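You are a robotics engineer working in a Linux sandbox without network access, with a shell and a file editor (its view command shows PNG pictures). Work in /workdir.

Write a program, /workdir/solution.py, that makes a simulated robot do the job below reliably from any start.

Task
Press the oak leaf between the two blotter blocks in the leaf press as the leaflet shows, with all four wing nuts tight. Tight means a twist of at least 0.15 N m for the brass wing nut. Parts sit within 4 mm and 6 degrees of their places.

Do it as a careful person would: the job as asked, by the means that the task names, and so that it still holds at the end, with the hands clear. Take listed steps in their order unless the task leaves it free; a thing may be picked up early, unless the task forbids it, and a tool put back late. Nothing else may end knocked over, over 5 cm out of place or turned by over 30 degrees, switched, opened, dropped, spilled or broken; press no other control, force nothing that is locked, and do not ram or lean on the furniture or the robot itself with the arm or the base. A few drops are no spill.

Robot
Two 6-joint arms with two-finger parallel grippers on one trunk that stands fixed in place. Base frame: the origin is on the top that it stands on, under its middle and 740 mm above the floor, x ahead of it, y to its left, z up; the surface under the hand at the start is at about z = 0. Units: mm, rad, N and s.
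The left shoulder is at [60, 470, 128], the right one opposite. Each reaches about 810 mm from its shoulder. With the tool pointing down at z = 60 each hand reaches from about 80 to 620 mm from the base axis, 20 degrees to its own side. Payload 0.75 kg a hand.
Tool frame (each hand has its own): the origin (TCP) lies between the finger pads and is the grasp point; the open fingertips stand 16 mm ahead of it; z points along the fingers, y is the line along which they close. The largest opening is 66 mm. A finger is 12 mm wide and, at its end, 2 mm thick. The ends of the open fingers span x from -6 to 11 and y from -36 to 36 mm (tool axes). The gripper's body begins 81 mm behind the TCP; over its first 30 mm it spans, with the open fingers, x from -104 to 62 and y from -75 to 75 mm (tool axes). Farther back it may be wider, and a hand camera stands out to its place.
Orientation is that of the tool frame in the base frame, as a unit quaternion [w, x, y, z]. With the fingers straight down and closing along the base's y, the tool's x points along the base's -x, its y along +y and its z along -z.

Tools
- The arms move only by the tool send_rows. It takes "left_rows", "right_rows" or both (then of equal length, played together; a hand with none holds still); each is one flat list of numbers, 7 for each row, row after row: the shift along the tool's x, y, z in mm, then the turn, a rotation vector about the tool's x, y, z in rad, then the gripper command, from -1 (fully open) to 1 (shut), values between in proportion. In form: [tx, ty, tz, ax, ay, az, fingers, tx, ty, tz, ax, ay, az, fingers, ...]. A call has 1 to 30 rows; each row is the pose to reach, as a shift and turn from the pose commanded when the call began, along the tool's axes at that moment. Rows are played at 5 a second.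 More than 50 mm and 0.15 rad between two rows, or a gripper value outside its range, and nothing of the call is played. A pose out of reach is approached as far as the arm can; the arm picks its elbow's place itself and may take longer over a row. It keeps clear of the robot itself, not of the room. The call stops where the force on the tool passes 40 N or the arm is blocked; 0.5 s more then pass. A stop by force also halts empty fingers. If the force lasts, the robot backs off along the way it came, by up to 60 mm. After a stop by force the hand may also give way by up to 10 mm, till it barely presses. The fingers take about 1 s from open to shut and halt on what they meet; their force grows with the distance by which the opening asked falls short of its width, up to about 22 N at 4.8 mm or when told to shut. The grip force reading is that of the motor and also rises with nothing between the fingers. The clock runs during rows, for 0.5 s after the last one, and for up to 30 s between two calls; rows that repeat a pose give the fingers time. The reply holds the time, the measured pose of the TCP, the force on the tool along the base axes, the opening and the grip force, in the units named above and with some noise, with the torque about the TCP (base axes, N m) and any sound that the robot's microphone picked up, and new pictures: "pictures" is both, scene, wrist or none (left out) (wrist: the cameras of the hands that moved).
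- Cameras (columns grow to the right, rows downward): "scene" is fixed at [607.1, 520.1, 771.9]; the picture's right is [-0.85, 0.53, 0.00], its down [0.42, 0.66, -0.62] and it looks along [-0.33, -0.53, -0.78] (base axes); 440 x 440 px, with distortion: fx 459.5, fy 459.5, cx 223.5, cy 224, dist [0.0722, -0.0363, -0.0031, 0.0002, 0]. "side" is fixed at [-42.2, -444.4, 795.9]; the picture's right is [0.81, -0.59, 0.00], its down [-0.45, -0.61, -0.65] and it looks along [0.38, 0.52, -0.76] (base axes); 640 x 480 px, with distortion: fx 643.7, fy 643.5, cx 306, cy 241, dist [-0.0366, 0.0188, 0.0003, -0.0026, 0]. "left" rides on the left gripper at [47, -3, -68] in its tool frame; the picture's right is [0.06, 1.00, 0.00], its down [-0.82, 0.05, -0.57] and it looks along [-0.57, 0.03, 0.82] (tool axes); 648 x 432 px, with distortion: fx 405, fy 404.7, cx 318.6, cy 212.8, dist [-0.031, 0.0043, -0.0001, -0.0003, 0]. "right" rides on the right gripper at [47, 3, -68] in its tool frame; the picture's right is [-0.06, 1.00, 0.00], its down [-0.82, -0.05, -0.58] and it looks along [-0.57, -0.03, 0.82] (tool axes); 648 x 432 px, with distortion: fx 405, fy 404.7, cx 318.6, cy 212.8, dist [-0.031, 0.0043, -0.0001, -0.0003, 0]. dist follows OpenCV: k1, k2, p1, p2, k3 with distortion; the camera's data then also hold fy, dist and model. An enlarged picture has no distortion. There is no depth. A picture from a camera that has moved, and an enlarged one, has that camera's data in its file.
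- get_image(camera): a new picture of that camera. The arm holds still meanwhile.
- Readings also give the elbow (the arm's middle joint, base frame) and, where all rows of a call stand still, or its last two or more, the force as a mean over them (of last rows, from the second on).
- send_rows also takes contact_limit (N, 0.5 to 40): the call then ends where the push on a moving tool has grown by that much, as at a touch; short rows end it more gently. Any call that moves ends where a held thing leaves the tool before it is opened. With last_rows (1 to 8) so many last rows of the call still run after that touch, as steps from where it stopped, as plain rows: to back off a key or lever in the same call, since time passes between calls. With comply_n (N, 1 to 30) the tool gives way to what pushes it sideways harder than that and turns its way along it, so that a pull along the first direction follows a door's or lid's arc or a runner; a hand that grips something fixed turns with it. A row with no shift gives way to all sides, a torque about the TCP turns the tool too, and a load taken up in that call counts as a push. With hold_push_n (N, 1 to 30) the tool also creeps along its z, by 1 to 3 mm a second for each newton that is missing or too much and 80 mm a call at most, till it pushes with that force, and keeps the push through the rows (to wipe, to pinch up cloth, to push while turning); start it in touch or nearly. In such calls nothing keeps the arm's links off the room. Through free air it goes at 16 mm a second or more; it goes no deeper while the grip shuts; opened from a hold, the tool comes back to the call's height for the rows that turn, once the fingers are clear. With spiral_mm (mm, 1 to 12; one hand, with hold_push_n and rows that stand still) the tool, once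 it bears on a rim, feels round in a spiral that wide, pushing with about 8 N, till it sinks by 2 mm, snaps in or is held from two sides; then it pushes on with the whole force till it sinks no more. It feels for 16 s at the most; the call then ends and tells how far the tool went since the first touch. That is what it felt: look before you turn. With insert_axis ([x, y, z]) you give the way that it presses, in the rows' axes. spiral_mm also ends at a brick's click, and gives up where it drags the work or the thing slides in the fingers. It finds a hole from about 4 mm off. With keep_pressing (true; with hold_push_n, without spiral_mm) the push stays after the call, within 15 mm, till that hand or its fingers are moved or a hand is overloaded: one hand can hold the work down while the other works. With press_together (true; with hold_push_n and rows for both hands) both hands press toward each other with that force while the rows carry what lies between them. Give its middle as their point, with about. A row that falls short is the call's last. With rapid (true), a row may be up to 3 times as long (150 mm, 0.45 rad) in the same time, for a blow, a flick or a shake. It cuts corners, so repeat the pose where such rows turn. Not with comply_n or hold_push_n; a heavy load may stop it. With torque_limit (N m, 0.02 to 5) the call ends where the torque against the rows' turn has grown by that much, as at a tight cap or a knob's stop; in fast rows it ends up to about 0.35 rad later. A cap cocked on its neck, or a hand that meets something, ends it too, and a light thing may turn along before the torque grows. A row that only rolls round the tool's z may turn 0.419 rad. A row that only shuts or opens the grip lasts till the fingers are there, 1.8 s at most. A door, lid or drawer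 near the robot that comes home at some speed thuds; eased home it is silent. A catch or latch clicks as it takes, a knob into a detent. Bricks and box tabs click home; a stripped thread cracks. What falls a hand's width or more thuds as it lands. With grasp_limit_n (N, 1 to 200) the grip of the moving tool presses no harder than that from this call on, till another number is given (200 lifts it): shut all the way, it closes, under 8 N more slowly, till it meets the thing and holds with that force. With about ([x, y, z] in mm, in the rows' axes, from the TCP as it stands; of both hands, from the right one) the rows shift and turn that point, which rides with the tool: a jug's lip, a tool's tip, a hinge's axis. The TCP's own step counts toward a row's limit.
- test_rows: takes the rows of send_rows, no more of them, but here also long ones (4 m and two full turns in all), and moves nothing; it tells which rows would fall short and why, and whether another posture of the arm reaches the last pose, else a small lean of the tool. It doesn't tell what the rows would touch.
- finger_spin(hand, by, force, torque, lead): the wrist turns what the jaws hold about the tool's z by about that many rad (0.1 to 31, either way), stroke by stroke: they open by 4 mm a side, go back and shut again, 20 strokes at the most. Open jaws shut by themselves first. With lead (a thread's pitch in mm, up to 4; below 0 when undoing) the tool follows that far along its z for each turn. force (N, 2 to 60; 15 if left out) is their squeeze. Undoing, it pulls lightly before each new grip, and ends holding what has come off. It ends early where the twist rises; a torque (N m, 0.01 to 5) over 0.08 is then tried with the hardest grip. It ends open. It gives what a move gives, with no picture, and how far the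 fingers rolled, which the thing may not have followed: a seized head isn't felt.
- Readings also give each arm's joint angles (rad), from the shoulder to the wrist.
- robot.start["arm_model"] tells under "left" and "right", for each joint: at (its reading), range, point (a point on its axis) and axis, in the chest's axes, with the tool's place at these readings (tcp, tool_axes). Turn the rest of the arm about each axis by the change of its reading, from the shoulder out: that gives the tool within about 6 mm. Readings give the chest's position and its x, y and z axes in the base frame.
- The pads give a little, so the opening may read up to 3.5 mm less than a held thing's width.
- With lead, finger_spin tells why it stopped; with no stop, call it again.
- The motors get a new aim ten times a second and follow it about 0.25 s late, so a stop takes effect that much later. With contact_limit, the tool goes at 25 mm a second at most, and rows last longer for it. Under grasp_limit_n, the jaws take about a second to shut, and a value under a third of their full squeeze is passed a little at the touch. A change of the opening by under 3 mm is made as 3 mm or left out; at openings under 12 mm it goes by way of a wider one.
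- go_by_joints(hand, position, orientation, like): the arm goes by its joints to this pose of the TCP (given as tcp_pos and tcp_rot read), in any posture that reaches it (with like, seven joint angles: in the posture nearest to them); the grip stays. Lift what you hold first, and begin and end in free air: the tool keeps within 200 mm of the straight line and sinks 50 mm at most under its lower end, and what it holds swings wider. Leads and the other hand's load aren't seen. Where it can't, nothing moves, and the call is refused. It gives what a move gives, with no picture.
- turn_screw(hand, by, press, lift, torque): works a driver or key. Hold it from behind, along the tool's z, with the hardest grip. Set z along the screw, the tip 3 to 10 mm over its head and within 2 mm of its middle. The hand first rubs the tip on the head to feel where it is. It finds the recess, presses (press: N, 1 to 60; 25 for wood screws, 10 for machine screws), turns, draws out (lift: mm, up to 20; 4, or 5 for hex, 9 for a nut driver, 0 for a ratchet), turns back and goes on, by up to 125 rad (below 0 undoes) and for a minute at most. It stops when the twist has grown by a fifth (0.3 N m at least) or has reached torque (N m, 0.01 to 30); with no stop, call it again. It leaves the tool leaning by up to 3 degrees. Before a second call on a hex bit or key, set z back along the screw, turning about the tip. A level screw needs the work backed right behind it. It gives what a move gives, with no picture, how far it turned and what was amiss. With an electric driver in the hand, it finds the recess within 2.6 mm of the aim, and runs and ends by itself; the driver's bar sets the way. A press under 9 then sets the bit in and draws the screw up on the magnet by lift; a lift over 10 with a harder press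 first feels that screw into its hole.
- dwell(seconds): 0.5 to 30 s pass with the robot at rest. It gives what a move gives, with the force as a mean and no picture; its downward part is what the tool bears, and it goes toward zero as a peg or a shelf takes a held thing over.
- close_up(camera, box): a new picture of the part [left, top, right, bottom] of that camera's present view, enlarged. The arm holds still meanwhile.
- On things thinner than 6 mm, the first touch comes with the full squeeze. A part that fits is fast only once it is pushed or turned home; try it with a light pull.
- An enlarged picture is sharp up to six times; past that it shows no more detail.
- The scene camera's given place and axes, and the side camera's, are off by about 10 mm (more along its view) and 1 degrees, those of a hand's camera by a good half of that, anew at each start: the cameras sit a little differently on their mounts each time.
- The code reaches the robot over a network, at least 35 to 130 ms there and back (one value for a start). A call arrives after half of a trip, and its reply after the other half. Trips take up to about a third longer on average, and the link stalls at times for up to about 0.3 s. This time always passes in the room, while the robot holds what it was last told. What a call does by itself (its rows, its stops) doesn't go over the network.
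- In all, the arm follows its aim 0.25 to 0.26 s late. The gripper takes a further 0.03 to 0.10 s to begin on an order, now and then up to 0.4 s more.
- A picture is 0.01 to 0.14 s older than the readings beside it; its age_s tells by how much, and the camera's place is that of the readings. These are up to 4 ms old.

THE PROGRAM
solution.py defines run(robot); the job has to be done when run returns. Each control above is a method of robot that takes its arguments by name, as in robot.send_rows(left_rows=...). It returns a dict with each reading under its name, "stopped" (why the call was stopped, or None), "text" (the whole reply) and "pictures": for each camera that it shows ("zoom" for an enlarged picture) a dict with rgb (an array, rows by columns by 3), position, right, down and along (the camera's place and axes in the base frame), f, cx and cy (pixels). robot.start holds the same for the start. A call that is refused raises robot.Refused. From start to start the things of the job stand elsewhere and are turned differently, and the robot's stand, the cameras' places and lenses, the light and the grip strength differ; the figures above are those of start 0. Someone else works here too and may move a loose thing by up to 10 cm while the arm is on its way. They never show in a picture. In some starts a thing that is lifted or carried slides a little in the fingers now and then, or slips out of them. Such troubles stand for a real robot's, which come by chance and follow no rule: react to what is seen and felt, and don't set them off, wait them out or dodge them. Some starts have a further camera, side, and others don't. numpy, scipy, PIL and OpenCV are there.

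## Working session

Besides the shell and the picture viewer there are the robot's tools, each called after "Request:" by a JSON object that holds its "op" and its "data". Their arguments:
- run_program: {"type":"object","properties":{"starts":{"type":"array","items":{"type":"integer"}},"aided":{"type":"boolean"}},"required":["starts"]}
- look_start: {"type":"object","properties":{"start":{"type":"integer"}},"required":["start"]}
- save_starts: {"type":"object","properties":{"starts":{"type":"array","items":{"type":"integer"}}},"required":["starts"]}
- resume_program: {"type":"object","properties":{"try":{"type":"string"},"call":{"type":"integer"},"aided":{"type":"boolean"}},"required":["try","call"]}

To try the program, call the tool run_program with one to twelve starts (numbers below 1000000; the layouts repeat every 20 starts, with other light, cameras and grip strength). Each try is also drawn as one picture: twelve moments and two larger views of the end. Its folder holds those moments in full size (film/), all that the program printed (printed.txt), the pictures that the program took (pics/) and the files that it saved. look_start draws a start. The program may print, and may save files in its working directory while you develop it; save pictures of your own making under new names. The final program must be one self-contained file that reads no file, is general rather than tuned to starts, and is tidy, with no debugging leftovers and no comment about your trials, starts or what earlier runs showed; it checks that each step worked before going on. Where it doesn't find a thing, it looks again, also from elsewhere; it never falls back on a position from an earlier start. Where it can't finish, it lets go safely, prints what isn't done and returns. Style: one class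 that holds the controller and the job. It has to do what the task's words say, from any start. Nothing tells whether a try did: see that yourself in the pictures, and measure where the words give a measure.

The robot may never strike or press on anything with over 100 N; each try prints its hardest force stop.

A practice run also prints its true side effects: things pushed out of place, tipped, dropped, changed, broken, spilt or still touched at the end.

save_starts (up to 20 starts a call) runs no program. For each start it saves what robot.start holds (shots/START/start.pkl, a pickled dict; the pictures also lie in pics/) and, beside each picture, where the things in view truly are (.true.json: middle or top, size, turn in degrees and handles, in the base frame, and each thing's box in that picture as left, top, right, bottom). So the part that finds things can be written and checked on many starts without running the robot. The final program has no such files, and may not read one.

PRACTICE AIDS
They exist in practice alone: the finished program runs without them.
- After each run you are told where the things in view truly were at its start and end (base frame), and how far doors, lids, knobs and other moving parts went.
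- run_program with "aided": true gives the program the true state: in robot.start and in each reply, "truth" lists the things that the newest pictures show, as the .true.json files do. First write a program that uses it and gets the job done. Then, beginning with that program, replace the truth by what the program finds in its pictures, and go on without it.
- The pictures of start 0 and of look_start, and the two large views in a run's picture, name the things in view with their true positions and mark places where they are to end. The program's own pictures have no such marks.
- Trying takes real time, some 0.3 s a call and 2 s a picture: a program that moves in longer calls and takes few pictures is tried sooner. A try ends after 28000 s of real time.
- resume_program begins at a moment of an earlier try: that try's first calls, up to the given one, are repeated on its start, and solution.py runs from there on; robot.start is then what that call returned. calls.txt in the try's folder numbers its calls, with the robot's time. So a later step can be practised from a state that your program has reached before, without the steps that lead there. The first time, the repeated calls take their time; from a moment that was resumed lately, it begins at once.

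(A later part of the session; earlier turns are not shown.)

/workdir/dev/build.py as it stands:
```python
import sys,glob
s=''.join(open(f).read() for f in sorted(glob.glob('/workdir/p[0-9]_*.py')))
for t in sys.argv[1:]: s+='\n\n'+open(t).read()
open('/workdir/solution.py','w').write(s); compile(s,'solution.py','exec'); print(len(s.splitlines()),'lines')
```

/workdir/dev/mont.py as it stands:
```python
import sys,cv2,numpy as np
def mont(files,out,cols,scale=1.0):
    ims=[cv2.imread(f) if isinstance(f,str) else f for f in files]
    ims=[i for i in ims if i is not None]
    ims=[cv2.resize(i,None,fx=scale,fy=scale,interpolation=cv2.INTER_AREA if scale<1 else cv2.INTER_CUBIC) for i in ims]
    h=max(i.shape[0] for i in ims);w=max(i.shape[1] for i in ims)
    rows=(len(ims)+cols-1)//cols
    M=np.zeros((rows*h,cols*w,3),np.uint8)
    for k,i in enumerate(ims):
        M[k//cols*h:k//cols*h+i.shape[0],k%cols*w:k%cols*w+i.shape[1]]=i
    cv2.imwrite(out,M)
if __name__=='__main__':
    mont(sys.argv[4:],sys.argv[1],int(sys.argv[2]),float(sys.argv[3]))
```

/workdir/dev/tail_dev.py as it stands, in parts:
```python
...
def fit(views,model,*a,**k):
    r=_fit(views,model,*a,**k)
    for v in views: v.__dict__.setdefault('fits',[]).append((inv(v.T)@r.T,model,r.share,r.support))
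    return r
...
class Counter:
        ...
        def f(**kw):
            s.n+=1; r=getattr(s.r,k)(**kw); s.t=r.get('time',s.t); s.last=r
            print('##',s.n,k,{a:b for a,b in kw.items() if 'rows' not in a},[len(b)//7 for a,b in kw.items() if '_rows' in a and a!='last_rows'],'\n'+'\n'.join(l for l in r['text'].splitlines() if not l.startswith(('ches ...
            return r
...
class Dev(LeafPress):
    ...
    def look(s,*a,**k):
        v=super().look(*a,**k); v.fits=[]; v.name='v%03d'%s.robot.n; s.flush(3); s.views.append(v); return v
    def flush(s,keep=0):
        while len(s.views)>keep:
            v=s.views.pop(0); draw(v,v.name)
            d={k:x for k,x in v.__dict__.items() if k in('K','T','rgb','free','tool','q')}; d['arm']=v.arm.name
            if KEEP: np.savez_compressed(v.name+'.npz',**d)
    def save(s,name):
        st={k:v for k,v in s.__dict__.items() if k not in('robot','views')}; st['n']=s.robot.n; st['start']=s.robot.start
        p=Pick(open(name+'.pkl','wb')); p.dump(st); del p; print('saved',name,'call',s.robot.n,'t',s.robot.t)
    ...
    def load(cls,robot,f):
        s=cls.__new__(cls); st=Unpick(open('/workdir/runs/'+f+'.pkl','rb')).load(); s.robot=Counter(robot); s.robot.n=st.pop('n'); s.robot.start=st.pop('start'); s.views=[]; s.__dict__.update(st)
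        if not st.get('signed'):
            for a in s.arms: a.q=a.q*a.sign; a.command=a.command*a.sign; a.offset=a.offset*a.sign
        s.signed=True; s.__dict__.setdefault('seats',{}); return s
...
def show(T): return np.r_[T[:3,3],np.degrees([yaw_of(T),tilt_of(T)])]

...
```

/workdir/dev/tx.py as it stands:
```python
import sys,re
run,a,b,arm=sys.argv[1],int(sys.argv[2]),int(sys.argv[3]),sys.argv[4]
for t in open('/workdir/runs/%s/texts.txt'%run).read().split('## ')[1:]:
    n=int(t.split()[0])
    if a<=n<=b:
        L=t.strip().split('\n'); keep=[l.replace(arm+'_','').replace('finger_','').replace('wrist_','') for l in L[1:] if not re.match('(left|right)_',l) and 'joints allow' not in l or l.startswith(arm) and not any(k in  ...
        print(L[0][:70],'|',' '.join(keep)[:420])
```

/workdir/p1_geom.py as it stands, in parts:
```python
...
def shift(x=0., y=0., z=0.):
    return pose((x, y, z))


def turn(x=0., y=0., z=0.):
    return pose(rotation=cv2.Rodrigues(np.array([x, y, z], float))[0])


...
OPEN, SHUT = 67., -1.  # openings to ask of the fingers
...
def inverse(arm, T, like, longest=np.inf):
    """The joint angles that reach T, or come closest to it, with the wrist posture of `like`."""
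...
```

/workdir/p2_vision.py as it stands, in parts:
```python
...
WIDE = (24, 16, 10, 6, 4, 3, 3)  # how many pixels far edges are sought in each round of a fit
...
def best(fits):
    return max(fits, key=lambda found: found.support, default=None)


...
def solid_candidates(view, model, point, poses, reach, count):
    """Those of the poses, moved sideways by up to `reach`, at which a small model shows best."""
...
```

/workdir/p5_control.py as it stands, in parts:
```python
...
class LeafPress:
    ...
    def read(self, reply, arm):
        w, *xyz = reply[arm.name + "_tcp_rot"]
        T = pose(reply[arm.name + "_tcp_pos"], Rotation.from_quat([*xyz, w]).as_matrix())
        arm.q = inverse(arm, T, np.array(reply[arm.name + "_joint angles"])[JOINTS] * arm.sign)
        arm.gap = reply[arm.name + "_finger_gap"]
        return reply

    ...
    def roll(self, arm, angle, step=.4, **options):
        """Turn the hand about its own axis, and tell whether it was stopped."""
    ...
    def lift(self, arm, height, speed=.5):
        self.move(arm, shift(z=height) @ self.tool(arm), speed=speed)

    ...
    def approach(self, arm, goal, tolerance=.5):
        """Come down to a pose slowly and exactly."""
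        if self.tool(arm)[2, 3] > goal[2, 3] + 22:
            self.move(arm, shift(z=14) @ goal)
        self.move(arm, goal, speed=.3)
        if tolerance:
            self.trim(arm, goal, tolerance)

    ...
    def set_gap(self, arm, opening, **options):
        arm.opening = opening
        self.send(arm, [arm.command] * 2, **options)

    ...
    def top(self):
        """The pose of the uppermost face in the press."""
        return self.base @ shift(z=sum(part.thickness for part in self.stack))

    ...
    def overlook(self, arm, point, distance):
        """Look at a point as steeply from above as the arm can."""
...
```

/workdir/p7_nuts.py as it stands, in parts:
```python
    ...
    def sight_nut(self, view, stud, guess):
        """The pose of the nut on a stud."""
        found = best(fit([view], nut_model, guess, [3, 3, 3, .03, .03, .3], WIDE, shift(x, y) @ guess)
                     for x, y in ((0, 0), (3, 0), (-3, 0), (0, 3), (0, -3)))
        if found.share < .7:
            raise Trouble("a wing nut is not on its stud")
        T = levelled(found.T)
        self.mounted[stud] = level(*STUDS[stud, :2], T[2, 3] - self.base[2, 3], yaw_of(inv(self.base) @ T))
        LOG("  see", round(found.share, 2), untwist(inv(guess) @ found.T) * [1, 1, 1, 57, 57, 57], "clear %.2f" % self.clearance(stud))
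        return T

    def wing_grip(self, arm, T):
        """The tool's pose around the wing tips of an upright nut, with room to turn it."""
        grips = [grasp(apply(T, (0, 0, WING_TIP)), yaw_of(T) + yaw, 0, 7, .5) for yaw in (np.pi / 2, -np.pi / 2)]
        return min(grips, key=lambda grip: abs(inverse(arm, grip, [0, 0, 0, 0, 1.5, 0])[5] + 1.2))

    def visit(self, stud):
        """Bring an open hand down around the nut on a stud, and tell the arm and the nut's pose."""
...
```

Request:
{"op": "resume_program", "data": {"try": "037_start4", "call": 411}}

```text
start 4: the program ran to its end; ended at 1051 s after 281 calls; force stops 0; side effects: none; picture: runs/039_start4/film.png
truly, at the start (base frame, mm): leaf press base middle [297.0, 29.0, 40.0], turned 25.0 degrees; blotter block middle [210.0, 220.0, 26.0], turned -90.0 degrees; blotter block middle [390.0, 220.0, 26.0], turned -90.0 degrees; orange oak leaf middle [300.0, 225.0, 22.0], turned -90.0 degrees; press top plate middle [230.0, -255.0, 43.0], turned -90.0 degrees; brass wing nut middle [335.0, -215.0, 20.0], turned -90.0 degrees; brass wing nut middle [405.0, -215.0, 20.0], turned -90.0 degrees; brass wing nut middle [335.0, -295.0, 20.0], turned -90.0 degrees; brass wing nut middle [405.0, -295.0, 20.0], turned -90.0 degrees; press parts board middle [305.0, -15.0, 11.0], turned -90.0 degrees; leaf press leaflet middle [561.0, 4.0, 133.0], turned -89.0 degrees
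truly, at the end (base frame, mm): leaf press base middle [296.0, 27.0, 40.0], turned 26.0 degrees; press top plate middle [296.0, 28.0, 72.0], turned -154.0 degrees; brass wing nut middle [358.0, 101.0, 73.0], turned 124.0 degrees; brass wing nut middle [393.0, 31.0, 74.0], turned -48.0 degrees; brass wing nut middle [199.0, 22.0, 74.0], turned -117.0 degrees; press parts board middle [305.0, -15.0, 11.0], turned -90.0 degrees; leaf press leaflet middle [561.0, 4.0, 133.0], turned -89.0 degrees; striped runner middle [341.0, 479.0, 15.0], its own corners [[341.0, 455.0, 1.0], [194.0, 528.0, 25.0], [211.0, 397.0, 1.0], [498.0, 447.0, 1.0]], 25% lying open
6 [-0.8   0.18 -0.31 -0.8   0.52  0.15] clear 0.35
saved down3 call 552 t 845.0
nut [ 329.5  -220.08   18.71   89.26    0.  ] []
  nut? 0.97 0.94 [ 328.85 -220.06   19.59   89.39    0.71]
 at [-0.31  0.37 -0.14]
 held wing nut 0.96 [ 0.77  0.41  0.69 -0.51 -0.02  0.22] 35.1
 stand [ 215.79  -13.19   74.98 -169.88    0.  ] [215.61 -11.66  89.44   6.9  179.37] (array([ 1.24,  0.5 ,  1.32,  0.  ,  1.33, -0.5 ]), np.float64(0.025422921695482797))
 held wing nut 0.94 [-0.   -0.13 -0.19  0.03 -0.01 -0.04] 35.1
 put [-0.08  0.36 -0.37  0.15  0.26 -0.1 ]
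nut [ 215.79  -13.19   74.98 -169.88    0.  ] ['left']
  nut? 0.97 0.95 [215.44 -11.19  73.53  10.     0.6 ]
 at [ 0.06  0.18 -1.6 ]
 held wing nut 0.99 [ 0.83  0.34  1.06  1.07 -0.56  0.05] 35.1
 held wing nut 0.96 [ 0.02  0.08 -0.17 -0.    0.27  0.05] 35.1
 press 0.71 25 [ 1.27 -2.44  0.   -0.17]
 held wing nut 0.98 [-0.01  0.1  -0.17  0.09  0.   -0.01] 35.1
 press 0.71 36 [-0.23 -0.29  0.    0.01]
 stud 0 0.88 [ 0.42 -0.99 -1.24]
 hover [ 0.13 -0.39 -3.37  0.31  0.44 -0.06]
 sunk [ 0.15 -0.39  0.54 -0.05  0.01 -0.06]
 held wing nut 0.95 [ 0.03 -0.34  0.71 -0.78 -0.18  0.79] 35.1
 rolled [ 1.5   0.41 -1.15] 35.1
 press 0.76 25 [-0.29  3.52  0.   -0.04]
  see 0.99 [-2.32 -2.34 -1.46 -0.7   0.18 -0.06] clear 6.13
  see 0.96 [-0.02 -0.3  -0.17 -0.9  -0.    0.01] clear 5.96
  turn 2.32 34.8 None 0.07
  see 0.97 [-0.11 -0.93 -0.81  0.48 -0.03  0.2 ] clear 5.15
  turn 3.15 34.8 None 0.04
  see 0.95 [ 0.21  0.09 -0.46 -0.62 -0.07  0.15] clear 4.70
  turn 3.15 34.8 None 0.06
  see 0.95 [ 0.31  0.32 -0.23  0.8   0.2   0.19] clear 4.46
  centre [0.17 0.9  1.27 0.35 0.2  0.99]
  turn 3.13 34.8 None 0.08
  see 0.94 [ 1.02  0.59 -0.69 -0.59  0.06  0.05] clear 3.77
  turn 3.16 34.8 None 0.02
  see 0.95 [ 0.58  0.01 -0.29  0.81  0.    0.02] clear 3.48
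  turn 3.16 34.8 None -0.03
  see 0.92 [ 0.28  0.04 -0.66 -0.57  0.08  0.3 ] clear 2.82
  centre [0.51 0.45 1.81 0.48 0.03 1.21]
  turn 3.11 35.1 None 0.04
  see 0.95 [-0.19  0.02 -0.4   0.7  -0.16 -0.15] clear 2.42
  turn 3.17 34.8 None 0.05
  see 0.95 [ 0.01  0.07 -0.48 -0.73  0.3   0.34] clear 1.94
  turn 3.13 34.8 None 0.04
  see 0.95 [-0.63 -0.32 -0.43  0.55 -0.    0.12] clear 1.50
  centre [ 0.13  0.36  1.94  0.49 -0.18  1.28]
  turn 3.13 34.8 None 0.03
  see 0.93 [ 0.57  0.1  -0.39 -0.84  0.44 -0.09] clear 1.12
  centre [ 0.53 -0.35  1.52  0.09 -0.07  1.49]
  turn 3.13 34.8 None 0.16
  see 0.97 [-1.35 -0.53 -0.64  0.87 -0.26  5.81] clear 0.48
saved down4 call 692 t 1051.4
```

```bash
cd /workdir && cat > dev/tail_a.py <<'E'
def run(robot):
    J=Dev.load(robot,'039_start4/down4')
    try:
        for stud in (0,2,1,3):
            arm,T=J.visit(stud); print('STUD',stud,arm.name,show(J.base))
            for k in range(4):
                g=J.wing_grip(arm,T)
                if k: J.approach(arm,g,.6)
                J.set_gap(arm,SHUT); b=arm.q[5]; L=[]; 
                while arm.q[5]<b+2.9:
                    s=J.roll(arm,.15); t=J.robot.last[arm.name+'_wrist_torque'][2]; L.append('%.2f:%.2f'%(arm.q[5]-b,t))
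                    if s or abs(t)>.3: break
                print(' '.join(L),arm.gap,s,[l for l in J.robot.last['text'].splitlines() if 'sound' in l or 'heard' in l])
                T=T@turn(z=b-arm.q[5]); J.set_gap(arm,48); J.roll(arm,inverse(arm,J.wing_grip(arm,T),arm.q)[5]-arm.q[5])
                v=J.look(arm); T=J.sight_nut(v,stud,T)
                if s or abs(t)>.3: break
            J.lift(arm,30)
        J.save('tight')
        v=J.overlook(arm,J.top()[:3,3],250); f=fit([v],plate_model,J.top(),[4,4,4,.04,.04,.04],WIDE); print(show(f.T),f.share)
    except Trouble as e: print('TROUBLE',e,J.robot.n)
    finally: J.flush()
E
python3 dev/build.py dev/tail_dev.py dev/tail_a.py
```

```text
1448 lines
```

Request:
{"op": "resume_program", "data": {"try": "039_start4", "call": 692}}

```text
start 4: the program ran to its end; ended at 1092 s after 33 calls; force stops 0; side effects: none; picture: runs/040_start4/film.png
truly, at the start (base frame, mm): leaf press base middle [297.0, 29.0, 40.0], turned 25.0 degrees; blotter block middle [210.0, 220.0, 26.0], turned -90.0 degrees; blotter block middle [390.0, 220.0, 26.0], turned -90.0 degrees; orange oak leaf middle [300.0, 225.0, 22.0], turned -90.0 degrees; press top plate middle [230.0, -255.0, 43.0], turned -90.0 degrees; brass wing nut middle [335.0, -215.0, 20.0], turned -90.0 degrees; brass wing nut middle [405.0, -215.0, 20.0], turned -90.0 degrees; brass wing nut middle [335.0, -295.0, 20.0], turned -90.0 degrees; brass wing nut middle [405.0, -295.0, 20.0], turned -90.0 degrees; press parts board middle [305.0, -15.0, 11.0], turned -90.0 degrees; leaf press leaflet middle [561.0, 4.0, 133.0], turned -89.0 degrees
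truly, at the end (base frame, mm): leaf press base middle [297.0, 26.0, 40.0], turned 27.0 degrees; press top plate middle [296.0, 28.0, 72.0], turned -153.0 degrees; brass wing nut middle [359.0, 101.0, 73.0], turned 10.0 degrees; brass wing nut middle [394.0, 31.0, 74.0], turned -48.0 degrees; brass wing nut middle [200.0, 21.0, 74.0], turned -117.0 degrees; brass wing nut middle [235.0, -49.0, 74.0], turned -17.0 degrees; press parts board middle [305.0, -15.0, 11.0], turned -90.0 degrees; striped runner middle [341.0, 479.0, 15.0], its own corners [[341.0, 455.0, 1.0], [194.0, 528.0, 25.0], [211.0, 397.0, 1.0], [498.0, 447.0, 1.0]], 25% lying open; leaf press leaflet middle [561.0, 4.0, 133.0], turned -89.0 degrees
 press 1.0 24 [-1.76 -0.98  0.    1.13]
  see 0.99 [ 1.2   0.02  0.01  1.21 -0.31 -1.36] clear 0.49
  see 0.96 [-0.18  0.15 -0.12  0.93 -0.32  0.1 ] clear 0.37
STUD 0 left [291.92  22.3   30.98  26.05   0.  ]
0.13:0.07 0.28:0.18 0.43:0.05 0.58:0.13 0.73:0.08 0.88:0.18 1.03:0.20 1.18:0.09 1.33:0.15 1.47:0.20 1.62:0.24 1.76:0.26 1.92:0.28 2.06:0.32 34.8 None []
  see 0.99 [-1.6   0.8  -0.21 -1.03  0.03  3.77] clear 0.16
 press 0.91 29 [ 2.27 -0.62  0.   -0.02]
TROUBLE a wing nut is not on its stud 725
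```

```bash
cd /workdir && python3 dev/mont.py /tmp/m.png 2 1 $(ls runs/040_start4/*.jpg | tail -4); python3 dev/tx.py 040_start4 703 718 left
```

```text
703 send_rows {} [1]  | time: 1062.3 tcp_pos: [360.0, 101.4, 87.0] force: [-5.4, 6.3, 0.2] torque: [-0.28, -0.4, 0.07] gap: 34.8 force: 33.1
704 send_rows {} [1]  | time: 1063.1 tcp_pos: [359.9, 101.5, 87.0] force: [-0.1, 0.4, 0.1] torque: [0.09, 0.0, 0.18] gap: 34.8 force: 32.7
705 send_rows {} [1]  | time: 1064.0 tcp_pos: [359.9, 101.5, 86.9] force: [2.1, -2.8, 0.0] torque: [0.13, 0.12, 0.05] gap: 34.8 force: 33.0
706 send_rows {} [1]  | time: 1064.7 tcp_pos: [359.8, 101.6, 87.0] force: [-2.2, 3.7, -0.2] torque: [-0.14, -0.09, 0.13] gap: 34.8 force: 32.8
707 send_rows {} [1]  | time: 1065.5 tcp_pos: [359.8, 101.7, 86.9] force: [4.7, -5.6, 0.4] torque: [0.2, 0.0, 0.08] gap: 34.8 force: 33.0
708 send_rows {} [1]  | time: 1066.2 tcp_pos: [359.8, 101.7, 86.9] force: [4.0, -5.2, 2.8] torque: [0.01, 0.16, 0.18] gap: 34.8 force: 33.3
709 send_rows {} [1]  | time: 1067.0 tcp_pos: [359.7, 101.8, 87.1] force: [-4.8, 6.1, 0.1] torque: [-0.17, -0.33, 0.2] gap: 34.8 force: 32.9
710 send_rows {} [1]  | time: 1067.8 tcp_pos: [359.7, 102.1, 87.1] force: [4.8, -5.4, -1.0] torque: [0.39, 0.0, 0.09] gap: 34.8 force: 33.4
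711 send_rows {} [1]  | time: 1068.5 tcp_pos: [359.8, 102.2, 87.0] force: [3.5, -4.9, 1.5] torque: [0.32, 0.17, 0.15] gap: 34.8 force: 32.8
712 send_rows {} [1]  | time: 1069.3 tcp_pos: [359.9, 102.3, 87.0] force: [2.8, -5.1, -0.5] torque: [0.3, 0.08, 0.2] gap: 34.8 force: 32.7
713 send_rows {} [1]  | time: 1070.0 tcp_pos: [360.2, 102.3, 87.1] force: [4.7, -5.2, 1.1] torque: [0.45, -0.09, 0.24] gap: 34.8 force: 33.1
714 send_rows {} [1]  | time: 1070.8 tcp_pos: [360.3, 102.3, 87.1] force: [2.1, -3.7, 0.5] torque: [0.34, 0.03, 0.26] gap: 34.8 force: 33.0
715 send_rows {} [1]  | time: 1071.8 tcp_pos: [360.5, 102.3, 87.2] force: [-4.2, 4.4, -0.1] torque: [0.24, -0.26, 0.28] gap: 34.8 force: 33.1
716 send_rows {} [1]  | time: 1072.5 tcp_pos: [360.7, 102.4, 87.2] force: [1.6, -2.1, 0.3] torque: [0.28, 0.03, 0.32] gap: 34.8 force: 33.1
717 send_rows {} [2]  | time: 1073.7 tcp_pos: [360.4, 101.9, 87.1] force: [0.7, -0.3, -0.1] torque: [-0.02, 0.13, -0.01] gap: 47.8 force: 0.1
718 send_rows {} [9]  | time: 1076.1 tcp_pos: [360.2, 101.8, 87.3] force: [-1.3, 1.4, -1.7] torque: [-0.1, -0.01, 0.02] gap: 47.8 force: 0.1
```

View /tmp/m.png

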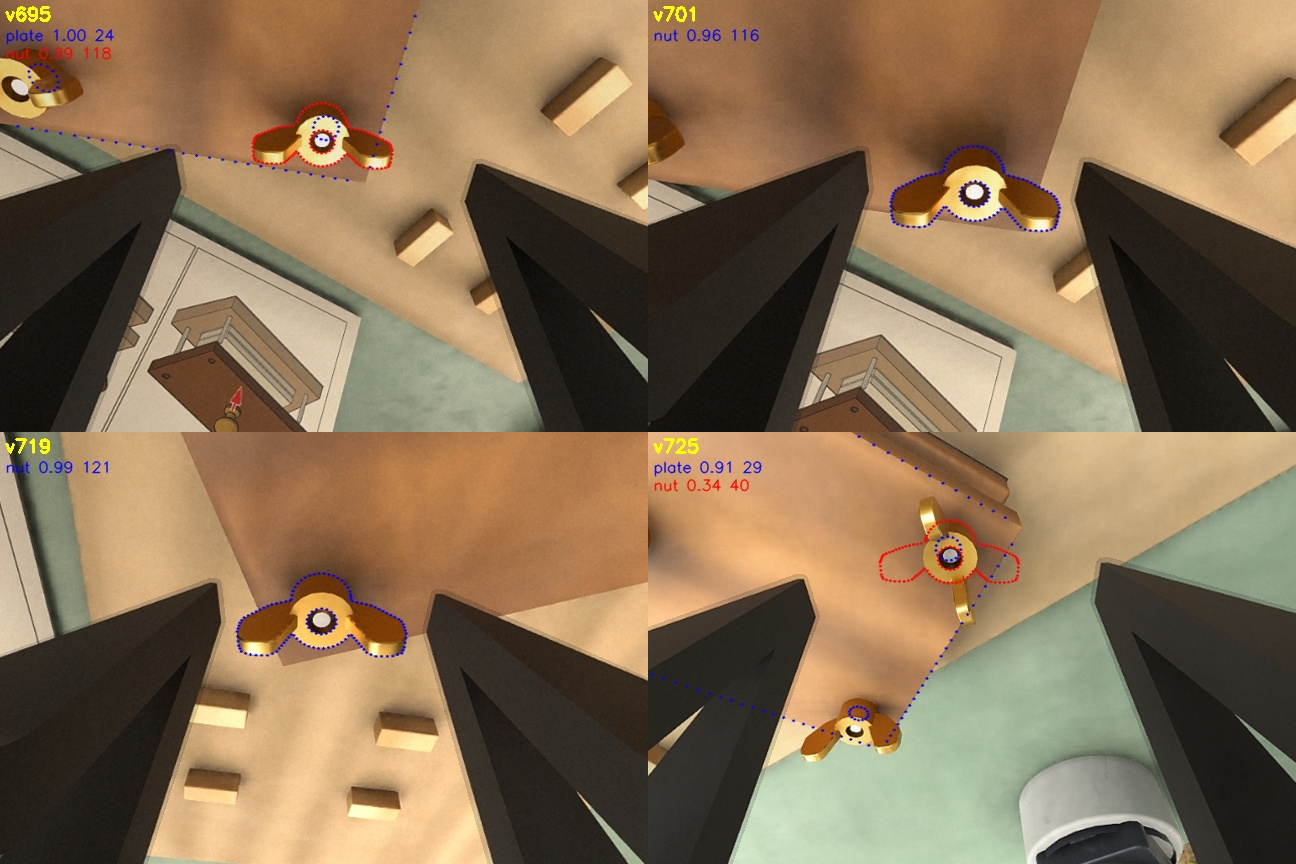

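```bash
cd /workdir && ls runs/039_start4/*.jpg | xargs -n1 basename | tr '\n' ' '; cd runs/039_start4; python3 ../../dev/mont.py /tmp/m.png 3 .75 $(ls v4[1-6]*.jpg v5[5-9]*.jpg | head -12)
```

```text
v415.jpg v423.jpg v425.jpg v437.jpg v445.jpg v448.jpg v450.jpg v465.jpg v473.jpg v479.jpg v484.jpg v492.jpg v500.jpg v505.jpg v513.jpg v518.jpg v528.jpg v536.jpg v541.jpg v551.jpg v556.jpg v566.jpg v568.jpg v580.jpg v590.jpg v593.jpg v595.jpg v602.jpg v610.jpg v616.jpg v621.jpg v626.jpg v631.jpg v639.jpg v644.jpg v649.jpg v657.jpg v662.jpg v667.jpg v675.jpg v691.jpg 
```

View /tmp/m.png

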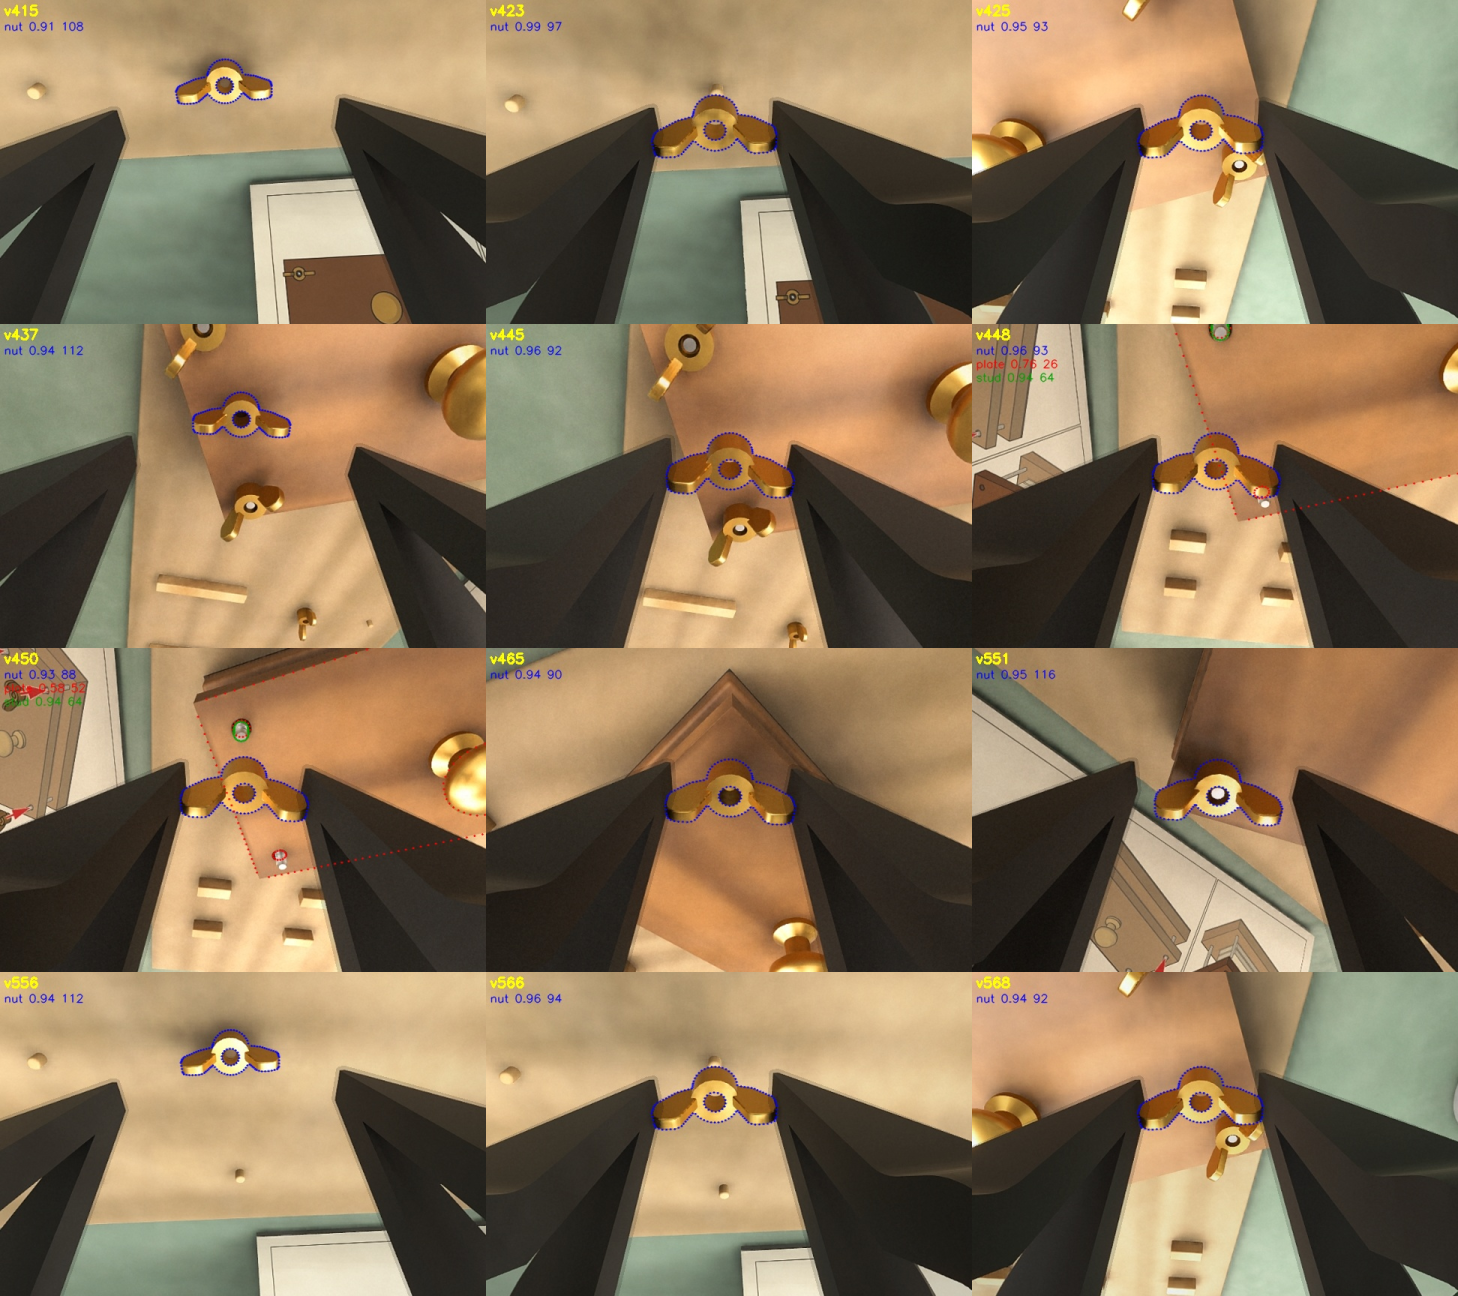

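```bash
cd /workdir/runs/039_start4; python3 ../../dev/mont.py /tmp/m.png 3 .75 v580.jpg v590.jpg v593.jpg v602.jpg v610.jpg v691.jpg; cd /workdir; grep -v "^left_\|^right_\|^time\|joints allow\|^taken\|^##" runs/039_start4/texts.txt runs/040_start4/texts.txt | sort | uniq -c | head
```

```text
(no output)
```

View /tmp/m.png

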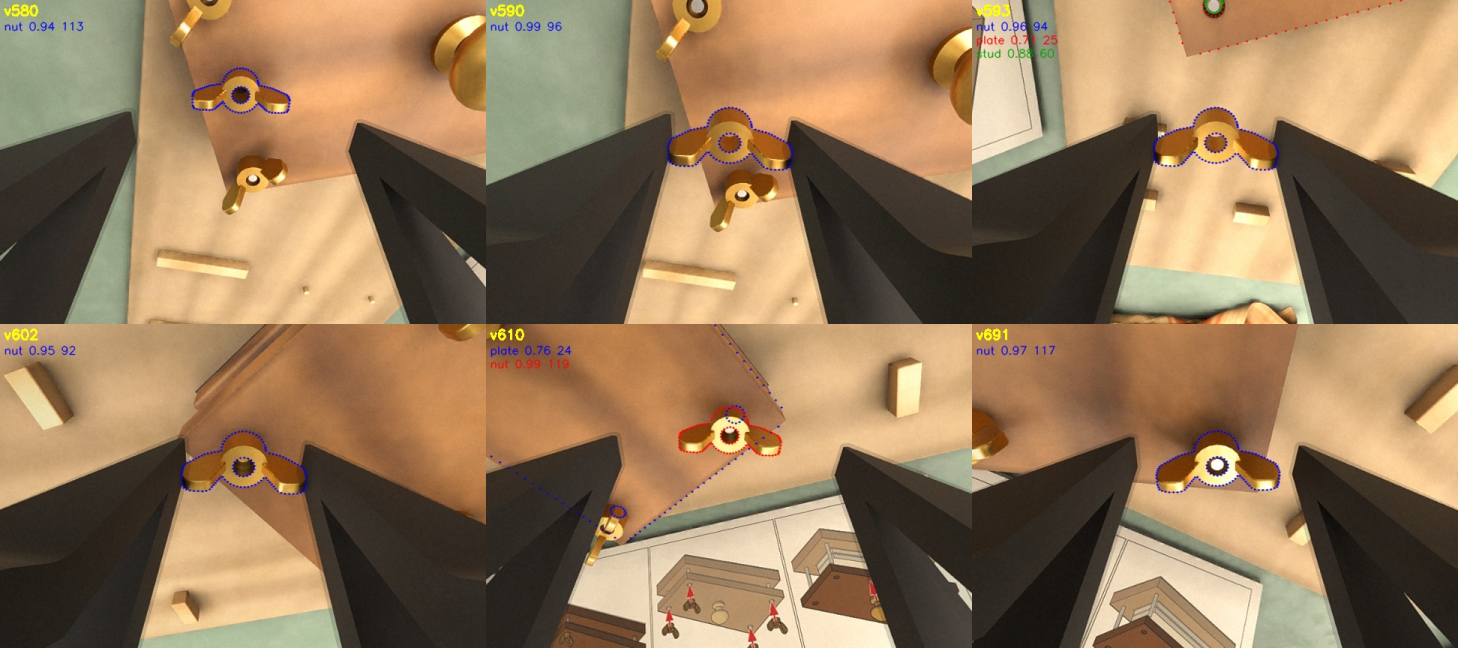

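```bash
cd /workdir && python3 - <<'E'
s=open('p7_nuts.py').read()
s=s.replace('''        found = best(fit([view], nut_model, guess, [3, 3, 3, .03, .03, .3], WIDE, shift(x, y) @ guess)
                     for x, y in ((0, 0), (3, 0), (-3, 0), (0, 3), (0, -3)))
        if found.share < .7:
''','''        poses = [guess @ turn(z=yaw) for yaw in np.arange(-9, 9) * np.pi / 18]
        found = best(fit([view], nut_model, T, [3, 3, 3, .03, .03, .3], (10, 6, 4, 3, 3))
                     for _, T in solid_candidates(view, nut_model, guess[:3, 3], poses, 8, 3))
        if found.share < .7:
''')
open('p7_nuts.py','w').write(s)
E
cat > dev/tail_a.py <<'E'
def run(robot):
    J=Dev.load(robot,'039_start4/down4')
    def truth(full=False):
        r=J.robot.get_image(camera='scene')
        print('  TRUTH',[t if full else (t['centre'],t['yaw']) for t in r['truth'] if 'nut' in t['name'] or 'plate' in t['name']])
    try:
        truth(True)
        for stud in (0,2,1,3,0,2):
            arm,T=J.visit(stud); print('STUD',stud,arm.name,show(J.base))
            for k in range(4):
                g=J.wing_grip(arm,T)
                if k: J.approach(arm,g,.6)
                J.set_gap(arm,SHUT); b=arm.q[5]; L=[]; 
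                while arm.q[5]<b+2.9 and arm.q[5]<2.7:
                    s=J.roll(arm,.15); t=J.robot.last[arm.name+'_wrist_torque'][2]; L.append('%.2f:%.2f'%(arm.q[5]-b,t))
                    if s or abs(t)>.3: break
                print(' '.join(L),arm.gap,s,[l for l in J.robot.last['text'].splitlines() if 'sound' in l or 'heard' in l])
                T=T@turn(z=b-arm.q[5]); J.set_gap(arm,48); J.roll(arm,inverse(arm,J.wing_grip(arm,T),arm.q)[5]-arm.q[5])
                v=J.look(arm); T=J.sight_nut(v,stud,T)
                if s or abs(t)>.3: break
            J.lift(arm,30); truth()
        J.save('tight')
        v=J.overlook(arm,J.top()[:3,3],250); f=fit([v],plate_model,J.top(),[4,4,4,.04,.04,.04],WIDE); print(show(f.T),f.share)
    except Trouble as e: print('TROUBLE',e,J.robot.n)
    finally: J.flush()
E
python3 dev/build.py dev/tail_dev.py dev/tail_a.py
```

```text
1453 lines
```

Request:
{"op": "resume_program", "data": {"try": "039_start4", "call": 692, "aided": true}}

```text
start 4: the program ran to its end; ended at 1288 s after 207 calls; force stops 0; side effects: none; picture: runs/041_start4/film.png
truly, at the start (base frame, mm): leaf press base middle [297.0, 29.0, 40.0], turned 25.0 degrees; blotter block middle [210.0, 220.0, 26.0], turned -90.0 degrees; blotter block middle [390.0, 220.0, 26.0], turned -90.0 degrees; orange oak leaf middle [300.0, 225.0, 22.0], turned -90.0 degrees; press top plate middle [230.0, -255.0, 43.0], turned -90.0 degrees; brass wing nut middle [335.0, -215.0, 20.0], turned -90.0 degrees; brass wing nut middle [405.0, -215.0, 20.0], turned -90.0 degrees; brass wing nut middle [335.0, -295.0, 20.0], turned -90.0 degrees; brass wing nut middle [405.0, -295.0, 20.0], turned -90.0 degrees; press parts board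 middle [305.0, -15.0, 11.0], turned -90.0 degrees; leaf press leaflet middle [561.0, 4.0, 133.0], turned -89.0 degrees
truly, at the end (base frame, mm): leaf press base middle [295.0, 28.0, 40.0], turned 26.0 degrees; press top plate middle [294.0, 29.0, 72.0], turned -154.0 degrees; brass wing nut middle [358.0, 102.0, 73.0], turned 116.0 degrees; brass wing nut middle [392.0, 32.0, 73.0], turned -165.0 degrees; brass wing nut middle [198.0, 24.0, 73.0], turned 56.0 degrees; brass wing nut middle [232.0, -46.0, 73.0], turned 116.0 degrees; press parts board middle [305.0, -15.0, 11.0], turned -90.0 degrees; striped runner middle [341.0, 479.0, 15.0], its own corners [[341.0, 455.0, 1.0], [194.0, 528.0, 25.0], [211.0, 397.0, 1.0], [498.0, 447.0, 1.0]], 25% lying open; leaf press leaflet middle [561.0, 4.0, 133.0], turned -89.0 degrees
28.0, 72.0], -154.0), ([359.0, 101.0, 73.0], 139.0), ([393.0, 31.0, 74.0], -47.0), ([198.0, 23.0, 74.0], -117.0), ([232.0, -47.0, 73.0], 130.0)]
 press 0.94 29 [-0.08  0.44  0.   -0.79]
  see 0.94 [-0.99 -0.37 -0.08  0.67  0.01 -0.25] clear 0.25
  see 0.96 [-0.21 -0.4   0.14  0.91  0.17  0.03] clear 0.39
STUD 1 right [293.67  23.62  30.98  25.28   0.  ]
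0.14:0.04 0.30:0.05 0.45:0.01 0.59:0.03 0.75:0.06 0.90:0.05 1.05:0.05 1.20:0.03 1.34:0.06 1.50:0.03 1.65:0.00 1.80:0.00 1.94:0.08 2.10:0.00 2.25:0.02 2.39:0.07 2.54:0.14 2.69:0.05 2.83:0.19 2.98:0.18 34.8 None []
  see 0.98 [-0.1  -0.06 -0.49 -1.03  0.12  0.01] clear -0.10
0.13:0.20 0.28:0.31 34.8 None []
  see 0.97 [ 0.37 -0.07 -0.09 -0.84 -0.08  0.02] clear -0.18
  TRUTH [([295.0, 28.0, 72.0], -154.0), ([359.0, 101.0, 73.0], 139.0), ([392.0, 30.0, 74.0], -47.0), ([198.0, 23.0, 73.0], 56.0), ([232.0, -47.0, 73.0], 130.0)]
 press 0.76 20 [-2.6  -0.5   0.    0.11]
  see 0.98 [-0.56  0.07 -0.55 -1.07  0.53  1.27] clear -0.21
  see 0.95 [-0.09  0.19  0.53 -0.94  0.48  0.02] clear 0.32
STUD 3 left [291.53  22.06  30.98  25.39   0.  ]
0.14:0.04 0.29:0.04 0.44:0.06 0.58:0.04 0.74:0.04 0.89:0.03 1.04:0.00 1.19:0.05 1.34:0.06 1.48:0.13 1.62:0.21 1.77:0.19 1.91:0.26 2.06:0.31 34.8 None []
  see 0.91 [ 0.84 -0.45 -0.19  0.82 -0.2   0.17] clear 0.14
  TRUTH [([295.0, 28.0, 72.0], -154.0), ([359.0, 101.0, 73.0], 139.0), ([392.0, 30.0, 73.0], -166.0), ([198.0, 23.0, 73.0], 56.0), ([232.0, -47.0, 73.0], 130.0)]
 press 0.87 52 [ 1.14  2.68  0.   -0.29]
  see 0.87 [  0.06   1.79   0.24  -0.31  -0.35 -67.05] clear 0.69
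  see 0.98 [-0.84  1.4  -0.18 -0.91  0.31  0.41] clear 0.51
STUD 0 left [291.41  24.97  30.98  25.1    0.  ]
0.13:0.20 0.27:0.29 0.41:0.36 34.8 None []
  see 0.95 [ 1.83  0.49  0.   -0.81  0.42  0.7 ] clear 0.51
  TRUTH [([294.0, 29.0, 72.0], -154.0), ([358.0, 102.0, 73.0], 116.0), ([392.0, 32.0, 73.0], -165.0), ([198.0, 24.0, 73.0], 56.0), ([232.0, -47.0, 73.0], 130.0)]
 press 1.0 22 [1.64 0.37 0.   0.4 ]
  see 0.99 [-1.5   1.1  -0.64  0.52 -0.46  0.52] clear -0.29
  see 0.96 [-0.18 -0.22  0.31  0.89 -0.23  0.1 ] clear 0.02
STUD 2 right [292.74  25.99  30.98  25.51   0.  ]
0.11:0.29 0.25:0.42 34.8 None []
  see 0.96 [-0.31  0.49  0.07  0.89 -0.25 -0.21] clear 0.09
  TRUTH [([294.0, 29.0, 72.0], -154.0), ([358.0, 102.0, 73.0], 116.0), ([392.0, 32.0, 73.0], -165.0), ([198.0, 24.0, 73.0], 56.0), ([232.0, -46.0, 73.0], 116.0)]
saved tight call 896 t 1284.5
[291.39  24.35  64.82  25.47   0.18] 0.6959260190142492
```

```bash
cd /workdir && cat runs/041_start4/printed.txt | head -40
```

```text
  TRUTH [{'name': 'press top plate', 'centre': [296.0, 28.0, 72.0], 'size': [210.0, 110.0, 47.0], 'yaw': -154.0, 'tilt': 0, 'foot_top_z': [48.0, 96.0]}, {'name': 'brass wing nut', 'centre': [358.0, 101.0, 73.0], 'size': [36.0, 14.0, 21.0], 'yaw': 124.0, 'tilt': 0, 'foot_top_z': [63.0, 84.0]}, {'name': 'brass wing nut', 'centre': [393.0, 31.0, 74.0], 'size': [36.0, 14.0, 21.0], 'yaw': -48.0, 'tilt': 0, 'foot_top_z': [63.0, 84.0]}, {'name': 'brass wing nut', 'centre': [199.0, 22.0, 74.0], 'size': [36.0, 14.0, 21.0], 'yaw': -117.0, 'tilt': 0, 'foot_top_z': [63.0, 84.0]}, {'name': 'brass wing nut', 'centre': [234.0, -48.0, 74.0], 'size': [36.0, 14.0, 21.0], 'yaw': -119.0, 'tilt': 0, 'foot_top_z': [63.0, 84.0]}]
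 press 1.0 24 [-1.79 -0.91  0.    1.15]
  see 0.97 [ 1.22  0.23 -0.34  1.13 -0.1  -1.24] clear 0.14
  see 0.97 [ 0.01 -0.22  0.51  0.77 -0.54 -0.15] clear 0.64
STUD 0 left [291.86  22.35  30.98  26.08   0.  ]
0.14:0.09 0.28:0.15 0.43:0.20 0.58:0.16 0.73:0.13 0.88:0.14 1.03:0.18 1.18:0.05 1.33:0.13 1.48:0.20 1.62:0.21 1.77:0.31 34.8 None []
  see 0.94 [-1.29 -1.63 -0.19  0.75  0.24  4.18] clear 0.45
  TRUTH [([296.0, 28.0, 72.0], -153.0), ([359.0, 101.0, 73.0], 27.0), ([393.0, 32.0, 74.0], -47.0), ([199.0, 22.0, 74.0], -117.0), ([234.0, -48.0, 74.0], -20.0)]
 press 0.88 29 [ 2.26 -0.09  0.   -0.01]
  see 0.83 [ -0.84  -0.92  -0.05   0.15  -1.14 -78.44] clear 0.40
  see 0.97 [-0.69 -1.29  0.39  1.07  0.29  0.56] clear 0.79
STUD 2 right [293.93  23.26  30.98  26.07   0.  ]
0.14:0.09 0.28:0.13 0.44:0.13 0.58:0.13 0.74:0.02 0.89:0.15 1.04:0.05 1.19:0.05 1.34:0.07 1.49:0.04 1.64:0.00 1.79:0.09 1.94:0.10 2.08:0.13 2.24:0.05 2.39:0.13 2.54:0.07 2.68:0.09 2.83:0.18 34.8 None []
  see 0.97 [-0.14 -0.77 -0.62 -1.31  0.01  0.75] clear 0.17
0.13:0.23 0.28:0.16 0.42:0.26 0.57:0.27 0.72:0.27 0.86:0.36 34.8 None []
  see 0.93 [ 2.33 -0.92  0.18  0.85 -0.02  0.67] clear 0.35
  TRUTH [([295.0, 28.0, 72.0], -154.0), ([359.0, 101.0, 73.0], 139.0), ([393.0, 31.0, 74.0], -47.0), ([198.0, 23.0, 74.0], -117.0), ([232.0, -47.0, 73.0], 130.0)]
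 press 0.94 29 [-0.08  0.44  0.   -0.79]
  see 0.94 [-0.99 -0.37 -0.08  0.67  0.01 -0.25] clear 0.25
  see 0.96 [-0.21 -0.4   0.14  0.91  0.17  0.03] clear 0.39
STUD 1 right [293.67  23.62  30.98  25.28   0.  ]
0.14:0.04 0.30:0.05 0.45:0.01 0.59:0.03 0.75:0.06 0.90:0.05 1.05:0.05 1.20:0.03 1.34:0.06 1.50:0.03 1.65:0.00 1.80:0.00 1.94:0.08 2.10:0.00 2.25:0.02 2.39:0.07 2.54:0.14 2.69:0.05 2.83:0.19 2.98:0.18 34.8 None []
  see 0.98 [-0.1  -0.06 -0.49 -1.03  0.12  0.01] clear -0.10
0.13:0.20 0.28:0.31 34.8 None []
  see 0.97 [ 0.37 -0.07 -0.09 -0.84 -0.08  0.02] clear -0.18
  TRUTH [([295.0, 28.0, 72.0], -154.0), ([359.0, 101.0, 73.0], 139.0), ([392.0, 30.0, 74.0], -47.0), ([198.0, 23.0, 73.0], 56.0), ([232.0, -47.0, 73.0], 130.0)]
 press 0.76 20 [-2.6  -0.5   0.    0.11]
  see 0.98 [-0.56  0.07 -0.55 -1.07  0.53  1.27] clear -0.21
  see 0.95 [-0.09  0.19  0.53 -0.94  0.48  0.02] clear 0.32
STUD 3 left [291.53  22.06  30.98  25.39   0.  ]
0.14:0.04 0.29:0.04 0.44:0.06 0.58:0.04 0.74:0.04 0.89:0.03 1.04:0.00 1.19:0.05 1.34:0.06 1.48:0.13 1.62:0.21 1.77:0.19 1.91:0.26 2.06:0.31 34.8 None []
  see 0.91 [ 0.84 -0.45 -0.19  0.82 -0.2   0.17] clear 0.14
  TRUTH [([295.0, 28.0, 72.0], -154.0), ([359.0, 101.0, 73.0], 139.0), ([392.0, 30.0, 73.0], -166.0), ([198.0, 23.0, 73.0], 56.0), ([232.0, -47.0, 73.0], 130.0)]
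 press 0.87 52 [ 1.14  2.68  0.   -0.29]
  see 0.87 [  0.06   1.79   0.24  -0.31  -0.35 -67.05] clear 0.69
  see 0.98 [-0.84  1.4  -0.18 -0.91  0.31  0.41] clear 0.51
STUD 0 left [291.41  24.97  30.98  25.1    0.  ]
0.13:0.20 0.27:0.29 0.41:0.36 34.8 None []
  see 0.95 [ 1.83  0.49  0.   -0.81  0.42  0.7 ] clear 0.51
  TRUTH [([294.0, 29.0, 72.0], -154.0), ([358.0, 102.0, 73.0], 116.0), ([392.0, 32.0, 73.0], -165.0), ([198.0, 24.0, 73.0], 56.0), ([232.0, -47.0, 73.0], 130.0)]
```

```bash
cd /workdir
cat > dev/tail_a.py <<'E'
def run(robot):
    J=Dev.load(robot,'041_start4/tight')
    def truth(full=False):
        r=J.robot.get_image(camera='scene')
        print('  TRUTH',[t['yaw'] for t in r['truth'] if 'nut' in t['name'] or 'plate' in t['name']])
    try:
        for stud,step,n in ((1,-.04,8),(3,.05,8),(0,.05,6),(2,.1,16)):
            arm,T=J.visit(stud); print('STUD',stud,arm.name,show(J.base))
            J.set_gap(arm,SHUT); b=arm.q[5]; L=[]; 
            for k in range(n):
                s=J.roll(arm,step); t=J.robot.last[arm.name+'_wrist_torque'][2]; L.append('%.2f:%.2f'%(arm.q[5]-b,t))
                x=[l for l in J.robot.last['text'].splitlines() if not l.startswith(('left','right','time','chest'))]
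                if x: print(x)
                if s or abs(t)>.9: break
            print(' '.join(L),arm.gap,s)
            T=T@turn(z=b-arm.q[5]); J.set_gap(arm,48)
            J.lift(arm,30); truth()
    except Trouble as e: print('TROUBLE',e,J.robot.n)
    finally: J.flush()
E
python3 dev/build.py dev/tail_dev.py dev/tail_a.py
```

```text
1447 lines
```

Request:
{"op": "resume_program", "data": {"try": "041_start4", "call": 896, "aided": true}}

```text
start 4: the program ran to its end; ended at 1375 s after 70 calls; force stops 0; side effects: none; picture: runs/042_start4/film.png
truly, at the start (base frame, mm): leaf press base middle [297.0, 29.0, 40.0], turned 25.0 degrees; blotter block middle [210.0, 220.0, 26.0], turned -90.0 degrees; blotter block middle [390.0, 220.0, 26.0], turned -90.0 degrees; orange oak leaf middle [300.0, 225.0, 22.0], turned -90.0 degrees; press top plate middle [230.0, -255.0, 43.0], turned -90.0 degrees; brass wing nut middle [335.0, -215.0, 20.0], turned -90.0 degrees; brass wing nut middle [405.0, -215.0, 20.0], turned -90.0 degrees; brass wing nut middle [335.0, -295.0, 20.0], turned -90.0 degrees; brass wing nut middle [405.0, -295.0, 20.0], turned -90.0 degrees; press parts board middle [305.0, -15.0, 11.0], turned -90.0 degrees; leaf press leaflet middle [561.0, 4.0, 133.0], turned -89.0 degrees
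truly, at the end (base frame, mm): leaf press base middle [295.0, 27.0, 40.0], turned 26.0 degrees; press top plate middle [294.0, 29.0, 72.0], turned -154.0 degrees; brass wing nut middle [358.0, 102.0, 73.0], turned 107.0 degrees; brass wing nut middle [392.0, 32.0, 73.0], turned 174.0 degrees; brass wing nut middle [198.0, 23.0, 73.0], turned 72.0 degrees; brass wing nut middle [232.0, -47.0, 73.0], turned 116.0 degrees; press parts board middle [305.0, -15.0, 11.0], turned -90.0 degrees; striped runner middle [341.0, 479.0, 15.0], its own corners [[341.0, 455.0, 1.0], [194.0, 528.0, 25.0], [211.0, 397.0, 1.0], [498.0, 447.0, 1.0]], 25% lying open; leaf press leaflet middle [561.0, 4.0, 133.0], turned -89.0 degrees
 press 0.94 25 [-0.63 -1.76  0.   -0.07]
  see 0.96 [ 0.82  0.53 -0.27 -0.64 -0.34  0.28] clear -0.45
  see 0.98 [ 0.16  0.65  0.23 -0.89 -0.01 -0.14] clear -0.22
STUD 1 right [292.92  24.14  30.98  25.44   0.  ]
-0.01:-0.26 -0.04:-0.32 -0.09:-0.32 -0.12:-0.25 -0.17:-0.25 -0.21:-0.23 -0.25:-0.18 -0.30:-0.20 34.8 None
  TRUTH [-154.0, 116.0, -165.0, 72.0, 116.0]
 press 1.0 65 [-1.19 -0.72  0.    0.24]
  see 0.95 [ 0.14 -1.16 -0.24  0.59 -0.42  0.25] clear -0.11
  see 0.91 [ 0.1  -0.05  0.39  0.87 -0.28  0.06] clear 0.28
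STUD 3 left [292.16  22.98  30.98  25.68   0.  ]
0.03:0.17 0.08:0.12 0.12:0.19 0.17:0.20 0.22:0.24 0.27:0.19 0.31:0.28 0.37:0.28 34.8 None
  TRUTH [-154.0, 116.0, 174.0, 72.0, 116.0]
 press 1.0 17 [-0.9   1.18  0.    0.08]
  see 0.97 [-1.25 -0.1   0.01 -1.23  0.43 -0.49] clear 0.52
  see 0.97 [-0.11  0.35  0.   -0.98  0.24  0.28] clear 0.53
STUD 0 left [290.83  23.65  30.98  25.77   0.  ]
0.01:0.41 0.05:0.42 0.10:0.47 0.15:0.44 0.20:0.48 0.25:0.47 34.8 None
  TRUTH [-154.0, 107.0, 174.0, 72.0, 116.0]
 press 0.39 9 [ 0.51  0.62  0.   -0.16]
TROUBLE the press is not where it was 966
```

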